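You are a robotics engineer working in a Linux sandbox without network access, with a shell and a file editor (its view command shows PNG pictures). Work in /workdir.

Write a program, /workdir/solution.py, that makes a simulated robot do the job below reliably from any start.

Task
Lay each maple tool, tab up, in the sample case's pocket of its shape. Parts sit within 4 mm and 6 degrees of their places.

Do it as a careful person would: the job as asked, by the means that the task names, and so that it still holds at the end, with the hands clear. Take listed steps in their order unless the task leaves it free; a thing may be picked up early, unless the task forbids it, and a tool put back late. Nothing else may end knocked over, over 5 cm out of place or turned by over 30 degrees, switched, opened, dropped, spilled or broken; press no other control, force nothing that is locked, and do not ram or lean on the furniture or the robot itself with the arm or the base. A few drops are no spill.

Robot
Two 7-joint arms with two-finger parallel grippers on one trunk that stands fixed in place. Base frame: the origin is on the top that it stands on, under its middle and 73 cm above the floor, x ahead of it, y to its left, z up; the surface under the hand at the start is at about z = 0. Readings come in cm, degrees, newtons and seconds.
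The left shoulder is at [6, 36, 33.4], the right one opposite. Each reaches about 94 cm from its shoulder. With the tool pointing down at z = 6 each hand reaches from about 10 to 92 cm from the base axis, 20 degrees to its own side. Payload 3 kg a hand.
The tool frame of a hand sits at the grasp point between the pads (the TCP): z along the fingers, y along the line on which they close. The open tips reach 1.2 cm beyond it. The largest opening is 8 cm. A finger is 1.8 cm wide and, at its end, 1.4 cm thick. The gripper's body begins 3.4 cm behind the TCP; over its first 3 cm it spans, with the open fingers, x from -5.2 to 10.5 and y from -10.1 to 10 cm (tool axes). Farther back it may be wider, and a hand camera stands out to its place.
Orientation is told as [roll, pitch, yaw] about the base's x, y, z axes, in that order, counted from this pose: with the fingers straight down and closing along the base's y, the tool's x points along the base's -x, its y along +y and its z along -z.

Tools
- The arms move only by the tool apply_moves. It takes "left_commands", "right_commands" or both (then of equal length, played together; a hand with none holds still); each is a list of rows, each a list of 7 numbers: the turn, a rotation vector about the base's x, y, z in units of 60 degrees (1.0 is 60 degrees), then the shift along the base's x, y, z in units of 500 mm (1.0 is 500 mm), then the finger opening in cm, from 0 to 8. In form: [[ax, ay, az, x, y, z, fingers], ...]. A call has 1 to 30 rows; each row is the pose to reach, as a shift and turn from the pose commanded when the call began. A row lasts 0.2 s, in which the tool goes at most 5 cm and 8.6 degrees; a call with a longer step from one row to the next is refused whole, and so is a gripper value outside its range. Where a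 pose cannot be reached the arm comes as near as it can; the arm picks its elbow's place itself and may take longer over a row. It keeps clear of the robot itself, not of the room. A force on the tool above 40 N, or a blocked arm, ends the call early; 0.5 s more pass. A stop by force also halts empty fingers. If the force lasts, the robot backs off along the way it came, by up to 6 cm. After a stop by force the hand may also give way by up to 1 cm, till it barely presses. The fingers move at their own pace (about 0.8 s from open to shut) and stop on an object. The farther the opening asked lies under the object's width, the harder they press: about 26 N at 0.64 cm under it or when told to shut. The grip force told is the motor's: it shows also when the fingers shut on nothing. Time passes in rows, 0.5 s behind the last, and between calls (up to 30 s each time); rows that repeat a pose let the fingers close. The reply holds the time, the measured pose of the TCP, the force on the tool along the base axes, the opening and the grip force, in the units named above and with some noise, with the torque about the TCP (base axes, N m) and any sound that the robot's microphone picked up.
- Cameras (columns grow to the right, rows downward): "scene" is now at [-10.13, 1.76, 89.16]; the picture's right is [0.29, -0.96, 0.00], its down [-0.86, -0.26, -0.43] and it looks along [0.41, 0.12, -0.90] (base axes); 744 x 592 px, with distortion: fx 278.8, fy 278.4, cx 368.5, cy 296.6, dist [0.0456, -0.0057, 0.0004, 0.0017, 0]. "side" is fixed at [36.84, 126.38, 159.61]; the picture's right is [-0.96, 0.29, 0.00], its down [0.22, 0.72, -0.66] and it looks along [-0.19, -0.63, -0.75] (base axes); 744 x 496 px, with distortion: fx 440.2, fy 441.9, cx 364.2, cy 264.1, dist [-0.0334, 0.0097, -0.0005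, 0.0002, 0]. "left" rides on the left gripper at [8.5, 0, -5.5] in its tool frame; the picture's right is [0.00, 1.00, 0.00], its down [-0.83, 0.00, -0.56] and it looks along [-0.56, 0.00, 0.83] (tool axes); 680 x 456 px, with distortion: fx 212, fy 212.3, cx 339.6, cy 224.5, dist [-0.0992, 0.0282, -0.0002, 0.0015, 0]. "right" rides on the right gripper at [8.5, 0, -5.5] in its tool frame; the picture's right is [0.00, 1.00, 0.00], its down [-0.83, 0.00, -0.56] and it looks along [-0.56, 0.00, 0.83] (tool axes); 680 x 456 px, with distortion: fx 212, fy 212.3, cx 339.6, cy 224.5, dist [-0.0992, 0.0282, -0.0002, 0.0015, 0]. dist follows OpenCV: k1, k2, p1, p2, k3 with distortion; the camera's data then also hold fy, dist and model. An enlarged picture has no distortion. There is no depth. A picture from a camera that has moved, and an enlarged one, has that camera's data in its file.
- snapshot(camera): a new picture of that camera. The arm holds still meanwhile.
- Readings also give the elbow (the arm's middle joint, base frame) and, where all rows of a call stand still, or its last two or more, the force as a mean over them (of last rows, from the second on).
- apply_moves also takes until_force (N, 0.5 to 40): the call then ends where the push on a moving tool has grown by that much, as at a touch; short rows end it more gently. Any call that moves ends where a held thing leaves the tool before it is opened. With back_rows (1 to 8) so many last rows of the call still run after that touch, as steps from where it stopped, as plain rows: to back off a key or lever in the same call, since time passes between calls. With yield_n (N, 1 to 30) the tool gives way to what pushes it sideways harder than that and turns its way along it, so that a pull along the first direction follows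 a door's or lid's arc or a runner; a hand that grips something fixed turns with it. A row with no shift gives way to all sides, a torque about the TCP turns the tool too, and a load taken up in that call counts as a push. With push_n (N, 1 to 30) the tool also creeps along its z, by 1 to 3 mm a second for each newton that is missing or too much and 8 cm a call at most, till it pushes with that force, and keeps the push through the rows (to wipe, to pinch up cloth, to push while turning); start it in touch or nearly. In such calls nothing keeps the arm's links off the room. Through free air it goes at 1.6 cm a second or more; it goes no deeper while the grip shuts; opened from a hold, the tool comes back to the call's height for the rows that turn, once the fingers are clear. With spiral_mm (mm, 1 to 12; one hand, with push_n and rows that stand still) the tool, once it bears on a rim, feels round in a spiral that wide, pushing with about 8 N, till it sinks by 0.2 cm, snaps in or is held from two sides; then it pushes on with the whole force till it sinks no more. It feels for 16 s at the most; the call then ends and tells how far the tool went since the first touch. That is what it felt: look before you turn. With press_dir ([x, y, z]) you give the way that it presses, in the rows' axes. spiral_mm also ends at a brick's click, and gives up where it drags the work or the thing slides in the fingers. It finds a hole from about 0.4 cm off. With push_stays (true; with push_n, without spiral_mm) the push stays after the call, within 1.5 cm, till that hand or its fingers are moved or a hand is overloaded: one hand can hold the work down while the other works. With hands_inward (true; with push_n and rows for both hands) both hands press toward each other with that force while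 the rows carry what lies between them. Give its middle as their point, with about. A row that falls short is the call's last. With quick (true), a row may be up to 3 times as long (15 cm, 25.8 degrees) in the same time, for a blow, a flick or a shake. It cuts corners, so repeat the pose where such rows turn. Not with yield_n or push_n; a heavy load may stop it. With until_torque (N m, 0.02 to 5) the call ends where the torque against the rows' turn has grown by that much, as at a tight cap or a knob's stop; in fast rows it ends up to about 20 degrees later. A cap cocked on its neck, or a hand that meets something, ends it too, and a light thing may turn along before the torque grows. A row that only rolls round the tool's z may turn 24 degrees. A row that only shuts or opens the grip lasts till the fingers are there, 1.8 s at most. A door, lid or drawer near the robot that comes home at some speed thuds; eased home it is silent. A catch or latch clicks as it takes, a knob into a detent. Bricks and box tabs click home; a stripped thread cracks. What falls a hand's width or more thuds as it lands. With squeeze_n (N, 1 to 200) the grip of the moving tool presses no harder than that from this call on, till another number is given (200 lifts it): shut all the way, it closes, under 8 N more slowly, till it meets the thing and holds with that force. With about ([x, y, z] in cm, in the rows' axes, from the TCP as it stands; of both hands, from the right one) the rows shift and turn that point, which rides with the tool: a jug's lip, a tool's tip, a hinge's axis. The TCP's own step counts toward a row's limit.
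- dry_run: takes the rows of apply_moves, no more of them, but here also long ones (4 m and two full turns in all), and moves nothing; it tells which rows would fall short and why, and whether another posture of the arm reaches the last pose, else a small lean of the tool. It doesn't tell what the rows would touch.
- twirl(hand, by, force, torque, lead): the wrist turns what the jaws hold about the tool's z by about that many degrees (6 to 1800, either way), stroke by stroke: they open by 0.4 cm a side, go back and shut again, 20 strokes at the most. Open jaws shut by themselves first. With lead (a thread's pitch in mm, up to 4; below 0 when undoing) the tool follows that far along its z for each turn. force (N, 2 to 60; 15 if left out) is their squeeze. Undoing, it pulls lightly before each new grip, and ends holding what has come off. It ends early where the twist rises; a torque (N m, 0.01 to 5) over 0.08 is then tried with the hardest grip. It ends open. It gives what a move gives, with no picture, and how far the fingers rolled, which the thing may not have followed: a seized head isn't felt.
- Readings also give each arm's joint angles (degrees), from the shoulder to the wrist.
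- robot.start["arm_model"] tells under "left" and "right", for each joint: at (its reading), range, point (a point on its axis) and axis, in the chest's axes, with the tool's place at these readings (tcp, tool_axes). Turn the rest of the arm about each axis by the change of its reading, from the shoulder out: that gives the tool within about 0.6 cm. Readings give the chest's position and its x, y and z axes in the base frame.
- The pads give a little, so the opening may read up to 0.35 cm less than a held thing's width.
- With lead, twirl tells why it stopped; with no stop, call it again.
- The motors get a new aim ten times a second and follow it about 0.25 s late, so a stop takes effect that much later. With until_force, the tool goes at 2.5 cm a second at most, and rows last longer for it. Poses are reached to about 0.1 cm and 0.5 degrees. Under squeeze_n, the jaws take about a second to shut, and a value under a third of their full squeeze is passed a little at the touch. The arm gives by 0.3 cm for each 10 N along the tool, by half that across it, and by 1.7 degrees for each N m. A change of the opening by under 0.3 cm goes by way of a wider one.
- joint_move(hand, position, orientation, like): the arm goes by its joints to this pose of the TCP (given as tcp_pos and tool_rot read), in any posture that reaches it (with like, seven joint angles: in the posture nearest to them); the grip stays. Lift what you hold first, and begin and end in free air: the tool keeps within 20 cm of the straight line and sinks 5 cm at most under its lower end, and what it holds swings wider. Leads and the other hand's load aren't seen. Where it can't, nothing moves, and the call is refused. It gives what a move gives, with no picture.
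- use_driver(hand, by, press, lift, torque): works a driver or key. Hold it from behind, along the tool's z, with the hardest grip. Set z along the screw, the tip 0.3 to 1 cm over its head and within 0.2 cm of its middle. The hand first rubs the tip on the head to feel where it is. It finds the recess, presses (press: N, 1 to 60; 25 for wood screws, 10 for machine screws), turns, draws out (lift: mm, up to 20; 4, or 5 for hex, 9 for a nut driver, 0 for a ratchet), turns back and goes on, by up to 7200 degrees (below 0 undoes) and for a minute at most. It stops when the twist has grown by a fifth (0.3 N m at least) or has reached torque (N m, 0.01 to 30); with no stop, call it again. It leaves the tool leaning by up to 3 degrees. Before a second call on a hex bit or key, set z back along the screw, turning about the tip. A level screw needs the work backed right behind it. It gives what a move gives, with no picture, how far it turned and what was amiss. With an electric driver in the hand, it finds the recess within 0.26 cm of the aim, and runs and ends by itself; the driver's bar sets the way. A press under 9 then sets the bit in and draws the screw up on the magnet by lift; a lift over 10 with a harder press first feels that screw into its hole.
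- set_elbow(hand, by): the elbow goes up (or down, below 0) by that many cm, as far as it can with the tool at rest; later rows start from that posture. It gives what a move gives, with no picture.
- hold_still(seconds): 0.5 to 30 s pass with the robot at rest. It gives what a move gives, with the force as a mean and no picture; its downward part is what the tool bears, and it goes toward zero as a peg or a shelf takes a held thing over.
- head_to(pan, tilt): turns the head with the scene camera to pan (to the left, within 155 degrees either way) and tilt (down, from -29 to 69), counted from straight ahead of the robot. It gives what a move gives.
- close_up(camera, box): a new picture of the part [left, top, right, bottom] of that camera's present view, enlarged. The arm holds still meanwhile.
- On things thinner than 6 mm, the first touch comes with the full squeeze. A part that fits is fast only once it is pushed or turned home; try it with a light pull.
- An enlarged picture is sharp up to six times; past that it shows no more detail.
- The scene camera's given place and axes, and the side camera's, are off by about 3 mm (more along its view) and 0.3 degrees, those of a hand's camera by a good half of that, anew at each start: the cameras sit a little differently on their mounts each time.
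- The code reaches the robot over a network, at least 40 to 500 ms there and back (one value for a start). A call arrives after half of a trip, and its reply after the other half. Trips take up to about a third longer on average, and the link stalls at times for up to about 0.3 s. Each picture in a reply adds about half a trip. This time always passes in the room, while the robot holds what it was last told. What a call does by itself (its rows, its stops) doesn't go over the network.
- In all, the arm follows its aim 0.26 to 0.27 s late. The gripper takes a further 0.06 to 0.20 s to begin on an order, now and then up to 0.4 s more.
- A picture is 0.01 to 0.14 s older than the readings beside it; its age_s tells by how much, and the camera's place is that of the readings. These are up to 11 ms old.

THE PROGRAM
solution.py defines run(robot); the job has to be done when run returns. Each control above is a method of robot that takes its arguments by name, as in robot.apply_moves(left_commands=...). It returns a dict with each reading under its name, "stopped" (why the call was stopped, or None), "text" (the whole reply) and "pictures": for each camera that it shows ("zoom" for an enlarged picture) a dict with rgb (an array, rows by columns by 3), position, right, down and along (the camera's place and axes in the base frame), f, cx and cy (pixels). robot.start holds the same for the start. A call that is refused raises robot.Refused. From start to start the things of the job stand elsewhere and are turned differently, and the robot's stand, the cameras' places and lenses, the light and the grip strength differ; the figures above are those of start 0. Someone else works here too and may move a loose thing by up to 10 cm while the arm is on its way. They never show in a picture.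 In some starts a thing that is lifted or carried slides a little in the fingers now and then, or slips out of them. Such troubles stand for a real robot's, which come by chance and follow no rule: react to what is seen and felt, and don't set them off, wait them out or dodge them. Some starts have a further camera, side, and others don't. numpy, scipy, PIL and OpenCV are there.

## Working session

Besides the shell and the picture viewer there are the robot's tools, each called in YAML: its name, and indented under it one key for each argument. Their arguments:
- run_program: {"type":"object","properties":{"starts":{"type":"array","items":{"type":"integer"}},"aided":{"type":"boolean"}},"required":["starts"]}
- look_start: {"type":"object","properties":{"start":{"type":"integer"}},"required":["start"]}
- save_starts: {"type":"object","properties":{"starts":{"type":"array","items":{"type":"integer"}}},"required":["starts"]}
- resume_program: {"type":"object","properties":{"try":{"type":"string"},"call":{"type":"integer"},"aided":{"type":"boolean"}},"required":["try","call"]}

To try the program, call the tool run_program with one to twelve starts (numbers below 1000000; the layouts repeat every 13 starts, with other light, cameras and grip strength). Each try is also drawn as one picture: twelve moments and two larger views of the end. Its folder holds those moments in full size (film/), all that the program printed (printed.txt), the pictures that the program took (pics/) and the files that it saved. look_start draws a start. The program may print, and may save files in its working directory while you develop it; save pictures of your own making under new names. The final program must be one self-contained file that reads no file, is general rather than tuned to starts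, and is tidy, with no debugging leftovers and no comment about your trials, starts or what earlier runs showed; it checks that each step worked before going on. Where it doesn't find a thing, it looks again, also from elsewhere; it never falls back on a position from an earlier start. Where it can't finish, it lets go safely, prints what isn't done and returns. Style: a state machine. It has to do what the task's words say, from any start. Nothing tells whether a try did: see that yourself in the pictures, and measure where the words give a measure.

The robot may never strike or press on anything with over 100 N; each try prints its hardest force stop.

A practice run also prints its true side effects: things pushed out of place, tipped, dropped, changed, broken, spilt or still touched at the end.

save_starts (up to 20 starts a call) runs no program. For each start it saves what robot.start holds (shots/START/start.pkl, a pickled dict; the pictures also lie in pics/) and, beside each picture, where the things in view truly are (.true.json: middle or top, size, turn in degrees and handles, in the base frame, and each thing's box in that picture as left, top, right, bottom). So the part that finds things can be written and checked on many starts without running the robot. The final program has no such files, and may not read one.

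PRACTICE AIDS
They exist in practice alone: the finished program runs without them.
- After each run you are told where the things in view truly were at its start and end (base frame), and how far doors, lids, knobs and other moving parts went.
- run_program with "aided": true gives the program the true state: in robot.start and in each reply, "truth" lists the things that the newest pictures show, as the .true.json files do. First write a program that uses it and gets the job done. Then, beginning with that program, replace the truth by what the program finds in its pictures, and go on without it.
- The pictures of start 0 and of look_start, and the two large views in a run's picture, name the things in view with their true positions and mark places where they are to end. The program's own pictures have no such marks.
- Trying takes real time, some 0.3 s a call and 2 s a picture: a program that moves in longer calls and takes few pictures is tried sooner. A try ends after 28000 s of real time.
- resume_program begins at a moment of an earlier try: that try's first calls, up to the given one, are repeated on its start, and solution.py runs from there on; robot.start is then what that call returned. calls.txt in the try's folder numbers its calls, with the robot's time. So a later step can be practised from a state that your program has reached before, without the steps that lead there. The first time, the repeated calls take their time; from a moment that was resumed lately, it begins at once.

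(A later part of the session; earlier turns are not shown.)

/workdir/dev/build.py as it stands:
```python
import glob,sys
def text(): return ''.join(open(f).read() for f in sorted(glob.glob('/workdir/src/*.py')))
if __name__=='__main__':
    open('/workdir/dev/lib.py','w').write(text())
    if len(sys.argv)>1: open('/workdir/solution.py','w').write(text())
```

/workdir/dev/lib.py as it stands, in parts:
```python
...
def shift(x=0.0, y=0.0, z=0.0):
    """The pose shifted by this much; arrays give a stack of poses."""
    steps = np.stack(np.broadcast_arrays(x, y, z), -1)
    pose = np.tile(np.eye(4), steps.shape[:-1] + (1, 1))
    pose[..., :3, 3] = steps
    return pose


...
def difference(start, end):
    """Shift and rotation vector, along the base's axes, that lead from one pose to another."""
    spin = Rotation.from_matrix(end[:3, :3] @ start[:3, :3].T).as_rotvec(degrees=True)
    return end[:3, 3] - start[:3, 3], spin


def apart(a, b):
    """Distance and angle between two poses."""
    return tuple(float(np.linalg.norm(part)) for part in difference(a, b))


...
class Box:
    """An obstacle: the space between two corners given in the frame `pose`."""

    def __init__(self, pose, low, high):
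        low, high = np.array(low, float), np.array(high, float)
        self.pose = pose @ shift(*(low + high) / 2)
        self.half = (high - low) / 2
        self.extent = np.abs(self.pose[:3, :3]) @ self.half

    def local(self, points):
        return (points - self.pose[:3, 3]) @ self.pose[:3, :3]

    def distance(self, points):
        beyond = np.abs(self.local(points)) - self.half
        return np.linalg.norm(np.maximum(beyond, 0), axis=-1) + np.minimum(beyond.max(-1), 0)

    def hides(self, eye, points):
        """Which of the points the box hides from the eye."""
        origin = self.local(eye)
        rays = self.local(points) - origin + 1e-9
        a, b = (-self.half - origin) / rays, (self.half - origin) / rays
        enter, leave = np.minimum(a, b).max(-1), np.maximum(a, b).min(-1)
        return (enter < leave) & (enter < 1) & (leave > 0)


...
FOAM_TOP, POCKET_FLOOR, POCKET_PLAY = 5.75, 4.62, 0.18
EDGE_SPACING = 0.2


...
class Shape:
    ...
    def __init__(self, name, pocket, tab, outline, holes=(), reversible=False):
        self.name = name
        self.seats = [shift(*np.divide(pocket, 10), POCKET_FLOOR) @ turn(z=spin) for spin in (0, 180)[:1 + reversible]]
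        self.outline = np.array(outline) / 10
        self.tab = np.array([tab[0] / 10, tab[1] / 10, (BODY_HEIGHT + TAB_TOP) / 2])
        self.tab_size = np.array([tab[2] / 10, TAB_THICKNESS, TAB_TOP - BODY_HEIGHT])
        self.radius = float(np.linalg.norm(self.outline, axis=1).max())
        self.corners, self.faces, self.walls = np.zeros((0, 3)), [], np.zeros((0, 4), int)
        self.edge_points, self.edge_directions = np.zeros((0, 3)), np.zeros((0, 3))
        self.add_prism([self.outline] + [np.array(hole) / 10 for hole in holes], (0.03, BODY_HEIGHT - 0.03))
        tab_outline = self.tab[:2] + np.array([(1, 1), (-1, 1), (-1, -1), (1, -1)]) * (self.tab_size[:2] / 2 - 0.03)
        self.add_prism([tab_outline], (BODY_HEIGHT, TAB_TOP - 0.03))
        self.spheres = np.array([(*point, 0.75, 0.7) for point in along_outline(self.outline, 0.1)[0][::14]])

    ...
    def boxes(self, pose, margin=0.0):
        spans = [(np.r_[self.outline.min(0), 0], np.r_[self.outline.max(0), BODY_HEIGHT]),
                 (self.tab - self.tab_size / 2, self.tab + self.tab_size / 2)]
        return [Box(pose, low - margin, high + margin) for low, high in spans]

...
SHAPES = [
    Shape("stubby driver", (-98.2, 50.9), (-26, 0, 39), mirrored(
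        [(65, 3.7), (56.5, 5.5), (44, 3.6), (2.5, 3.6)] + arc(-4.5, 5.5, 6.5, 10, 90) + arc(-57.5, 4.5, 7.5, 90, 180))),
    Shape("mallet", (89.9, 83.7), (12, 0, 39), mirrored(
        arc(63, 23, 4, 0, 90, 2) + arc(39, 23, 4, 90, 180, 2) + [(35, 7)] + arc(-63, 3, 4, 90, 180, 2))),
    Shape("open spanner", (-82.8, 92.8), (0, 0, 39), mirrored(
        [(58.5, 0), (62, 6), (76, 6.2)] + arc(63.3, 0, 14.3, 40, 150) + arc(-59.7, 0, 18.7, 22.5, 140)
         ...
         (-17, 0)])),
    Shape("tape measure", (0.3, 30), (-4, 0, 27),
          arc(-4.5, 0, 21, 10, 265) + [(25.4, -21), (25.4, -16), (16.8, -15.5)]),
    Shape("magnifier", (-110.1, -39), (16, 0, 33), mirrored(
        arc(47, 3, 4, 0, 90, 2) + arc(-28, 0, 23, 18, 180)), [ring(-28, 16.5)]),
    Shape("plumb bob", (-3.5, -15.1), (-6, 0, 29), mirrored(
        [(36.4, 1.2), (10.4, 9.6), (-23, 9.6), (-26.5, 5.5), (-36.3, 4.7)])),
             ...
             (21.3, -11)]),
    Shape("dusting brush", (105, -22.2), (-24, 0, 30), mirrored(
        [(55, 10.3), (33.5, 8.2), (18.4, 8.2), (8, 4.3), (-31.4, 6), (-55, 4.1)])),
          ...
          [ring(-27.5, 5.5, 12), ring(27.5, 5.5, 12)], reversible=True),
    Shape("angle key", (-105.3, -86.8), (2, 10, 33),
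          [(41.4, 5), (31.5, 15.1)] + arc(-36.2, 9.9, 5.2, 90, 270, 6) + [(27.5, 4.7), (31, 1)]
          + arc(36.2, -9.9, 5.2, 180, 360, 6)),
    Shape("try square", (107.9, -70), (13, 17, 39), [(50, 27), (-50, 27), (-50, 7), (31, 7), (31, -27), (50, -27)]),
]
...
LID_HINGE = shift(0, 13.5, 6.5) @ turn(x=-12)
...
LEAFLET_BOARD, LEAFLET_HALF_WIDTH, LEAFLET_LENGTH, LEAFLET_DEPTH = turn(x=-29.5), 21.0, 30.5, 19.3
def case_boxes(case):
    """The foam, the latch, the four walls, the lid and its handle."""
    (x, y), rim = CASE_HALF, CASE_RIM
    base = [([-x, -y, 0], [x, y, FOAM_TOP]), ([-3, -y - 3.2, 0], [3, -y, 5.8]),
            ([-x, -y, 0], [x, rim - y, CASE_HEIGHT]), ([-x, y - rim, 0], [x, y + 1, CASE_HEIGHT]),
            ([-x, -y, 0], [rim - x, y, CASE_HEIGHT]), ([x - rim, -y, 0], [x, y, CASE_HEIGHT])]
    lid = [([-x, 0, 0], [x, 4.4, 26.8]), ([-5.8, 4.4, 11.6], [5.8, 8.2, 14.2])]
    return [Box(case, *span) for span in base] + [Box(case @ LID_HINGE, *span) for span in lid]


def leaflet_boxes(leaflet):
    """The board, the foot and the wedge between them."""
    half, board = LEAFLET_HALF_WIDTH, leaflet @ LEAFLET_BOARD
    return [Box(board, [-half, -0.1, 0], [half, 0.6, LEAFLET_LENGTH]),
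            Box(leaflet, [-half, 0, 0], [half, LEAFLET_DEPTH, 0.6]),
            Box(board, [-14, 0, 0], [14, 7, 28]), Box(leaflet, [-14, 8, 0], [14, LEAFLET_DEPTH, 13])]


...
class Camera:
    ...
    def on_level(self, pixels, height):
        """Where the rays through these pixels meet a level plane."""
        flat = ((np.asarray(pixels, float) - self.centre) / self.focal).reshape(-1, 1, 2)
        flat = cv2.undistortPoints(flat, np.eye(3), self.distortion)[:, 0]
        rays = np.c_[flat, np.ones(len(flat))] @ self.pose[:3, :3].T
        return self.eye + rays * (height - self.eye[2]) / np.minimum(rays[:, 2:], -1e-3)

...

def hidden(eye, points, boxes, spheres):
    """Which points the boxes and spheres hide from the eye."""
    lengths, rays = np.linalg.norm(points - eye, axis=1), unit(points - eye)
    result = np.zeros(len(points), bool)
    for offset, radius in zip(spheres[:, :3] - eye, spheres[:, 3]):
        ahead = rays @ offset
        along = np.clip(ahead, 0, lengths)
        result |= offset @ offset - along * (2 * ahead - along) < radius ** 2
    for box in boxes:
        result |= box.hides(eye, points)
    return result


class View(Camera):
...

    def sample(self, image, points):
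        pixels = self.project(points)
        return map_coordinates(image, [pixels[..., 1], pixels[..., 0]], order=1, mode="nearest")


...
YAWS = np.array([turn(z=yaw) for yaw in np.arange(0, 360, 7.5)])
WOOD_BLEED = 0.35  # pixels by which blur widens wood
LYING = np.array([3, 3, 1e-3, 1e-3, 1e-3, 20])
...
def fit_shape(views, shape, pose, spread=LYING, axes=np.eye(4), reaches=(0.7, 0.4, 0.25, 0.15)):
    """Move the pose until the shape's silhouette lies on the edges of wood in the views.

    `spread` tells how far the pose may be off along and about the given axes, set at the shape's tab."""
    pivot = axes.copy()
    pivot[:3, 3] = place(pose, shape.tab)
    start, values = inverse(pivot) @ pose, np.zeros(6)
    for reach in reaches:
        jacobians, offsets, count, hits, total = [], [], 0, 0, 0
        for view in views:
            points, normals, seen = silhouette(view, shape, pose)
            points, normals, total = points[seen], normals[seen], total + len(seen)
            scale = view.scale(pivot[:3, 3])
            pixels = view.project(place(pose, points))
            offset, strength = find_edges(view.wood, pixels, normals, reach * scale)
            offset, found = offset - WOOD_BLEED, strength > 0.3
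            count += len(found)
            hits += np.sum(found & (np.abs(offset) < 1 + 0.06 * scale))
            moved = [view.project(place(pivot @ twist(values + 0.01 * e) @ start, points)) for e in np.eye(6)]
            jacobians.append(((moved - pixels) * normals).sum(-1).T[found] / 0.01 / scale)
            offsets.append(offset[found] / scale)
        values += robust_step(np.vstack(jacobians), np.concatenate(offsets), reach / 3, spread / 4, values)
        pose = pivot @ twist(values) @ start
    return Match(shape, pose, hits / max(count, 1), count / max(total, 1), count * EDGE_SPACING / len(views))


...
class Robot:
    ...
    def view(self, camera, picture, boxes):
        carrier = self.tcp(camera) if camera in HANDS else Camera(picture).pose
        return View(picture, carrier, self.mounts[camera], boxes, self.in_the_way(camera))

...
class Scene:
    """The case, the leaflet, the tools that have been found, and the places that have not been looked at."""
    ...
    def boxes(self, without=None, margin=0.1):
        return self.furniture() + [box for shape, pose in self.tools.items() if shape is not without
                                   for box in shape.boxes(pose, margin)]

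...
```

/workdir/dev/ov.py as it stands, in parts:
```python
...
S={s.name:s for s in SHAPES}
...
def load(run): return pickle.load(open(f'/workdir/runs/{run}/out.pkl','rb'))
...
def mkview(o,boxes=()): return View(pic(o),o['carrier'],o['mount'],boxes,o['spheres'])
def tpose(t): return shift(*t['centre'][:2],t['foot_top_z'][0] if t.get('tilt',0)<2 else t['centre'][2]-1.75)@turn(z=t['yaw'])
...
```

```bash
cd /workdir; python - <<'E'
def sub(p,a,b,n=1):
    s=open(p).read();assert s.count(a)>=1,(p,a);open(p,'w').write(s.replace(a,b))
p='src/00_head.py'
sub(p,'''    """An obstacle: the space between two corners given in the frame `pose`."""

    def __init__(self, pose, low, high):
        low, high = np.array(low, float), np.array(high, float)
''','''    """An obstacle: the space between two corners given in the frame `pose`. A `brown` one can pass for wood."""

    def __init__(self, pose, low, high, brown=False):
        low, high = np.array(low, float), np.array(high, float)
        self.brown = brown
''')
p='src/10_shapes.py'
sub(p,'(self.tab_size[:2] / 2 - 0.03)','self.tab_size[:2] / 2')
sub(p,'return [Box(pose, low - margin, high + margin) for low, high in spans]','''return [Box(pose, low - margin, high + margin, brown=True) for low, high in spans]

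    def sunk(self):
        """What shows of the tool when it lies in its pocket."""
        shape, lowest = copy.copy(self), [-np.inf, -np.inf, POCKET_DEPTH - 0.1]
        shape.corners, shape.edge_points = np.maximum(self.corners, lowest), np.maximum(self.edge_points, lowest)
        return shape''')
sub(p,'EDGE_SPACING = 0.2\n','POCKET_DEPTH = FOAM_TOP - POCKET_FLOOR\nEDGE_SPACING = 0.2\n')
sub(p,'[Box(case @ LID_HINGE, *span) for span in lid]','[Box(case @ LID_HINGE, *span, brown=True) for span in lid]')
sub(p,'[half, 0.6, LEAFLET_LENGTH]),','[half, 0.6, LEAFLET_LENGTH], brown=True),')
sub(p,'(12, 0, 39)','(12, 0, 39.5)');sub(p,'(-26, 0, 39)','(-26, 0, 39.5)');sub(p,'(0, 0, 39)','(0, 0, 39.5)');sub(p,'(13, 17, 39)','(13, 17, 39.5)')
sub(p,'(16, 0, 33)','(14.5, 0, 32.5)');sub(p,'(2, 10, 33)','(1.7, 10, 34)');sub(p,'(-4, 0, 27)','(-3.6, 0, 26)');sub(p,'(-24, 0, 30)','(-23, 0, 30)');sub(p,'(-6, 0, 29)','(-5.5, 0, 29)')
p='src/30_vision.py'
sub(p,'''    def sample(self, image, points):''','''    def shows_other_wood(self, pixels):
        """At which pixels a known thing shows its brown."""
        brown = map_coordinates(self.wood, pixels.T[::-1], order=1, mode="nearest") > 0.5
        if brown.any():
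            brown &= hidden(self.eye, self.on_level(pixels, 0), [box for box in self.boxes if box.brown])
        return brown

    def sample(self, image, points):''')
sub(p,'def hidden(eye, points, boxes, spheres):','def hidden(eye, points, boxes, spheres=np.zeros((0, 4))):')
sub(p,'''            offset, found = offset - WOOD_BLEED, strength > 0.3
            count += len(found)
            hits += np.sum(found & (np.abs(offset) < 1 + 0.06 * scale))
''','''            offset, found = offset - WOOD_BLEED, strength > 0.3
            agreeing = found & (np.abs(offset) < 1 + TOL * scale)
            telling = agreeing | ~view.shows_other_wood(pixels + 0.15 * scale * normals)
            count, hits, found = count + telling.sum(), hits + agreeing.sum(), found & (telling | (reach > 0.5))
''')
sub(p,'WOOD_BLEED = 0.35','TOL = 0.08\nWOOD_BLEED = 0.35')
E
python dev/build.py; cd dev; export OMP_NUM_THREADS=1 OPENBLAS_NUM_THREADS=1
cat > t2.py <<'E'
from ov import *
import lib
def scene_of(o,truth=True):
    sc=Scene(o['case']);sc.leaflet=o['leaflet']
    sc.tools={S[n[6:]]:tpose(t) for n,t in o['truth'].items() if n.startswith('maple')}
    return sc
def err(a,b): d,r=difference(b,a);return np.r_[d,r]
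if __name__=='__main__':
 for run in ['012_start0','012_start2']:
    for i,o in enumerate(load(run)):
        if o['tag']=='release':
            sh=S[o['shape']];sc=scene_of(o);t=o['truth']['maple '+sh.name];p=o['fits'][0][1].copy()
            if p[2,3]<1: continue
            p[2,3]=POCKET_FLOOR;v=mkview(o,sc.boxes(without=sh))
            m=fit_shape([v],sh.sunk(),p);print(run,i,f'{sh.name:14s} ag {m.agreement:.2f} seen {m.seen:.2f}',err(m.pose,p)[[0,1,5]],'true',err(tpose(t),p)[[0,1,2,5]],end=' | ')
            for dz in(.4,1.13):
                q=shift(z=-dz)@p;m=fit_shape([v],sh.sunk(),q);print(f'dz {dz}: {m.agreement:.2f} {apart(m.pose,q)[0]:.2f}',end=' ')
            print()
E
python t2.py
```

```text
012_start0 63 stubby driver  ag 0.83 seen 1.00 [-0.08  0.06  1.  ] true [ 0.09 -0.03 -0.02  1.03] | dz 0.4: 0.74 0.39 dz 1.13: 0.18 0.53 
012_start0 128 mallet         ag 0.95 seen 1.00 [-0.12  0.02 -0.05] true [-0.08 -0.02 -0.02  0.03] | dz 0.4: 0.84 0.26 dz 1.13: 1.00 1.01 
012_start0 166 open spanner   ag 0.91 seen 0.96 [-0.09  0.03  0.19] true [-0.1   0.01 -0.02  0.03] | dz 0.4: 0.65 0.34 dz 1.13: 0.06 0.12 
012_start0 312 ring spanner   ag 0.76 seen 1.00 [-0.04  0.09  0.28] true [-0.01  0.08 -0.02  0.03] | dz 0.4: 0.70 0.42 dz 1.13: 0.00 0.00 
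012_start0 390 pliers         ag 0.87 seen 0.99 [ 0.04 -0.18 -0.01] true [ 0.11  0.09 -0.02  0.03] | dz 0.4: 0.65 0.13 dz 1.13: 0.00 0.00 
012_start0 395 tape measure   ag 0.90 seen 0.78 [-0.01  0.03  1.5 ] true [-0.01 -0.08 -0.02  1.03] | dz 0.4: 0.63 0.21 dz 1.13: 1.00 0.63 
012_start0 520 magnifier      ag 0.76 seen 1.00 [ 0.03  0.06 -0.31] true [-0.02 -0.02 -0.02  0.03] | dz 0.4: 0.74 0.22 dz 1.13: 0.00 0.00 
012_start0 525 plumb bob      ag 0.97 seen 1.00 [-0.04  0.03 -0.08] true [-0.1  -0.06 -0.02  0.03] | dz 0.4: 0.92 0.36 dz 1.13: 0.00 0.00 
012_start0 715 dusting brush  ag 0.96 seen 1.00 [-0.01 -0.05  0.03] true [ 0.01 -0.01 -0.02  0.03] | dz 0.4: 0.86 0.05 dz 1.13: 0.58 0.17 
012_start0 720 pocket level   ag 0.90 seen 1.00 [-0.05  0.14 -0.33] true [-0.11  0.08 -0.02  0.03] | dz 0.4: 0.97 0.16 dz 1.13: 0.00 0.00 
012_start0 733 angle key      ag 0.91 seen 1.00 [-0.06 -0.1  -0.42] true [-0.04  0.06 -0.02  0.03] | dz 0.4: 0.90 0.26 dz 1.13: 0.48 0.51 
012_start0 812 try square     ag 0.92 seen 0.95 [ 0.03  0.   -0.04] true [-0.01  0.08 -0.02  0.03] | dz 0.4: 0.84 0.03 dz 1.13: 0.00 0.00 
012_start2 37 stubby driver  ag 0.96 seen 1.00 [-0.08  0.04  0.17] true [-0.1  -0.   -0.02 -0.02] | dz 0.4: 0.81 0.28 dz 1.13: 0.19 0.58 
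012_start2 162 mallet         ag 0.93 seen 0.92 [ 0.04 -0.06  0.16] true [ 0.01 -0.09 -0.02 -0.02] | dz 0.4: 0.79 0.27 dz 1.13: 1.00 0.43 
012_start2 171 open spanner   ag 0.92 seen 0.99 [-0.09  0.04  0.07] true [ 0.01  0.04 -0.02 -0.02] | dz 0.4: 0.62 0.35 dz 1.13: 0.09 0.06 
012_start2 252 ring spanner   ag 0.75 seen 1.00 [-0.01  0.02 -0.19] true [-0.   -0.09 -0.02 -0.02] | dz 0.4: 0.76 0.24 dz 1.13: 0.00 0.00 
012_start2 257 pliers         ag 0.96 seen 0.92 [-0.01 -0.09  0.11] true [ 0.1   0.02 -0.02 -0.02] | dz 0.4: 0.75 0.07 dz 1.13: 0.00 0.00 
012_start2 262 tape measure   ag 0.93 seen 1.00 [-0.03  0.12 -0.2 ] true [-0.12 -0.05 -0.02 -1.02] | dz 0.4: 0.92 0.34 dz 1.13: 0.15 0.44 
012_start2 334 magnifier      ag 0.75 seen 1.00 [0.05 0.09 0.07] true [ 0.09 -0.09 -0.02 -0.02] | dz 0.4: 0.69 0.81 dz 1.13: 0.26 0.45 
012_start2 343 plumb bob      ag 0.94 seen 1.00 [ 0.01  0.13 -0.08] true [-0.01 -0.03 -0.02 -0.02] | dz 0.4: 0.92 0.36 dz 1.13: 0.00 0.00 
012_start2 348 clamp          ag 0.76 seen 0.94 [-0.07  0.01  0.37] true [-0.03  0.01 -0.02 -0.02] | dz 0.4: 0.63 0.11 dz 1.13: 1.00 0.58 
012_start2 448 dusting brush  ag 1.00 seen 1.00 [ 0.03 -0.04  0.16] true [ 0.1  -0.08 -0.02 -0.02] | dz 0.4: 0.95 0.03 dz 1.13: 0.62 0.22 
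012_start2 453 pocket level   ag 0.92 seen 1.00 [ 0.01  0.08 -0.09] true [-0.02  0.02 -0.02 -0.02] | dz 0.4: 0.98 0.27 dz 1.13: 0.00 0.00 
012_start2 462 angle key      ag 0.94 seen 0.94 [-0.02  0.06 -0.29] true [-0.03 -0.   -0.02 -1.02] | dz 0.4: 0.97 0.28 dz 1.13: 1.00 0.30 
012_start2 467 try square     ag 0.97 seen 1.00 [0.07 0.13 0.11] true [-0.02  0.11 -0.02 -0.02] | dz 0.4: 0.90 0.27 dz 1.13: 1.00 0.95 
```

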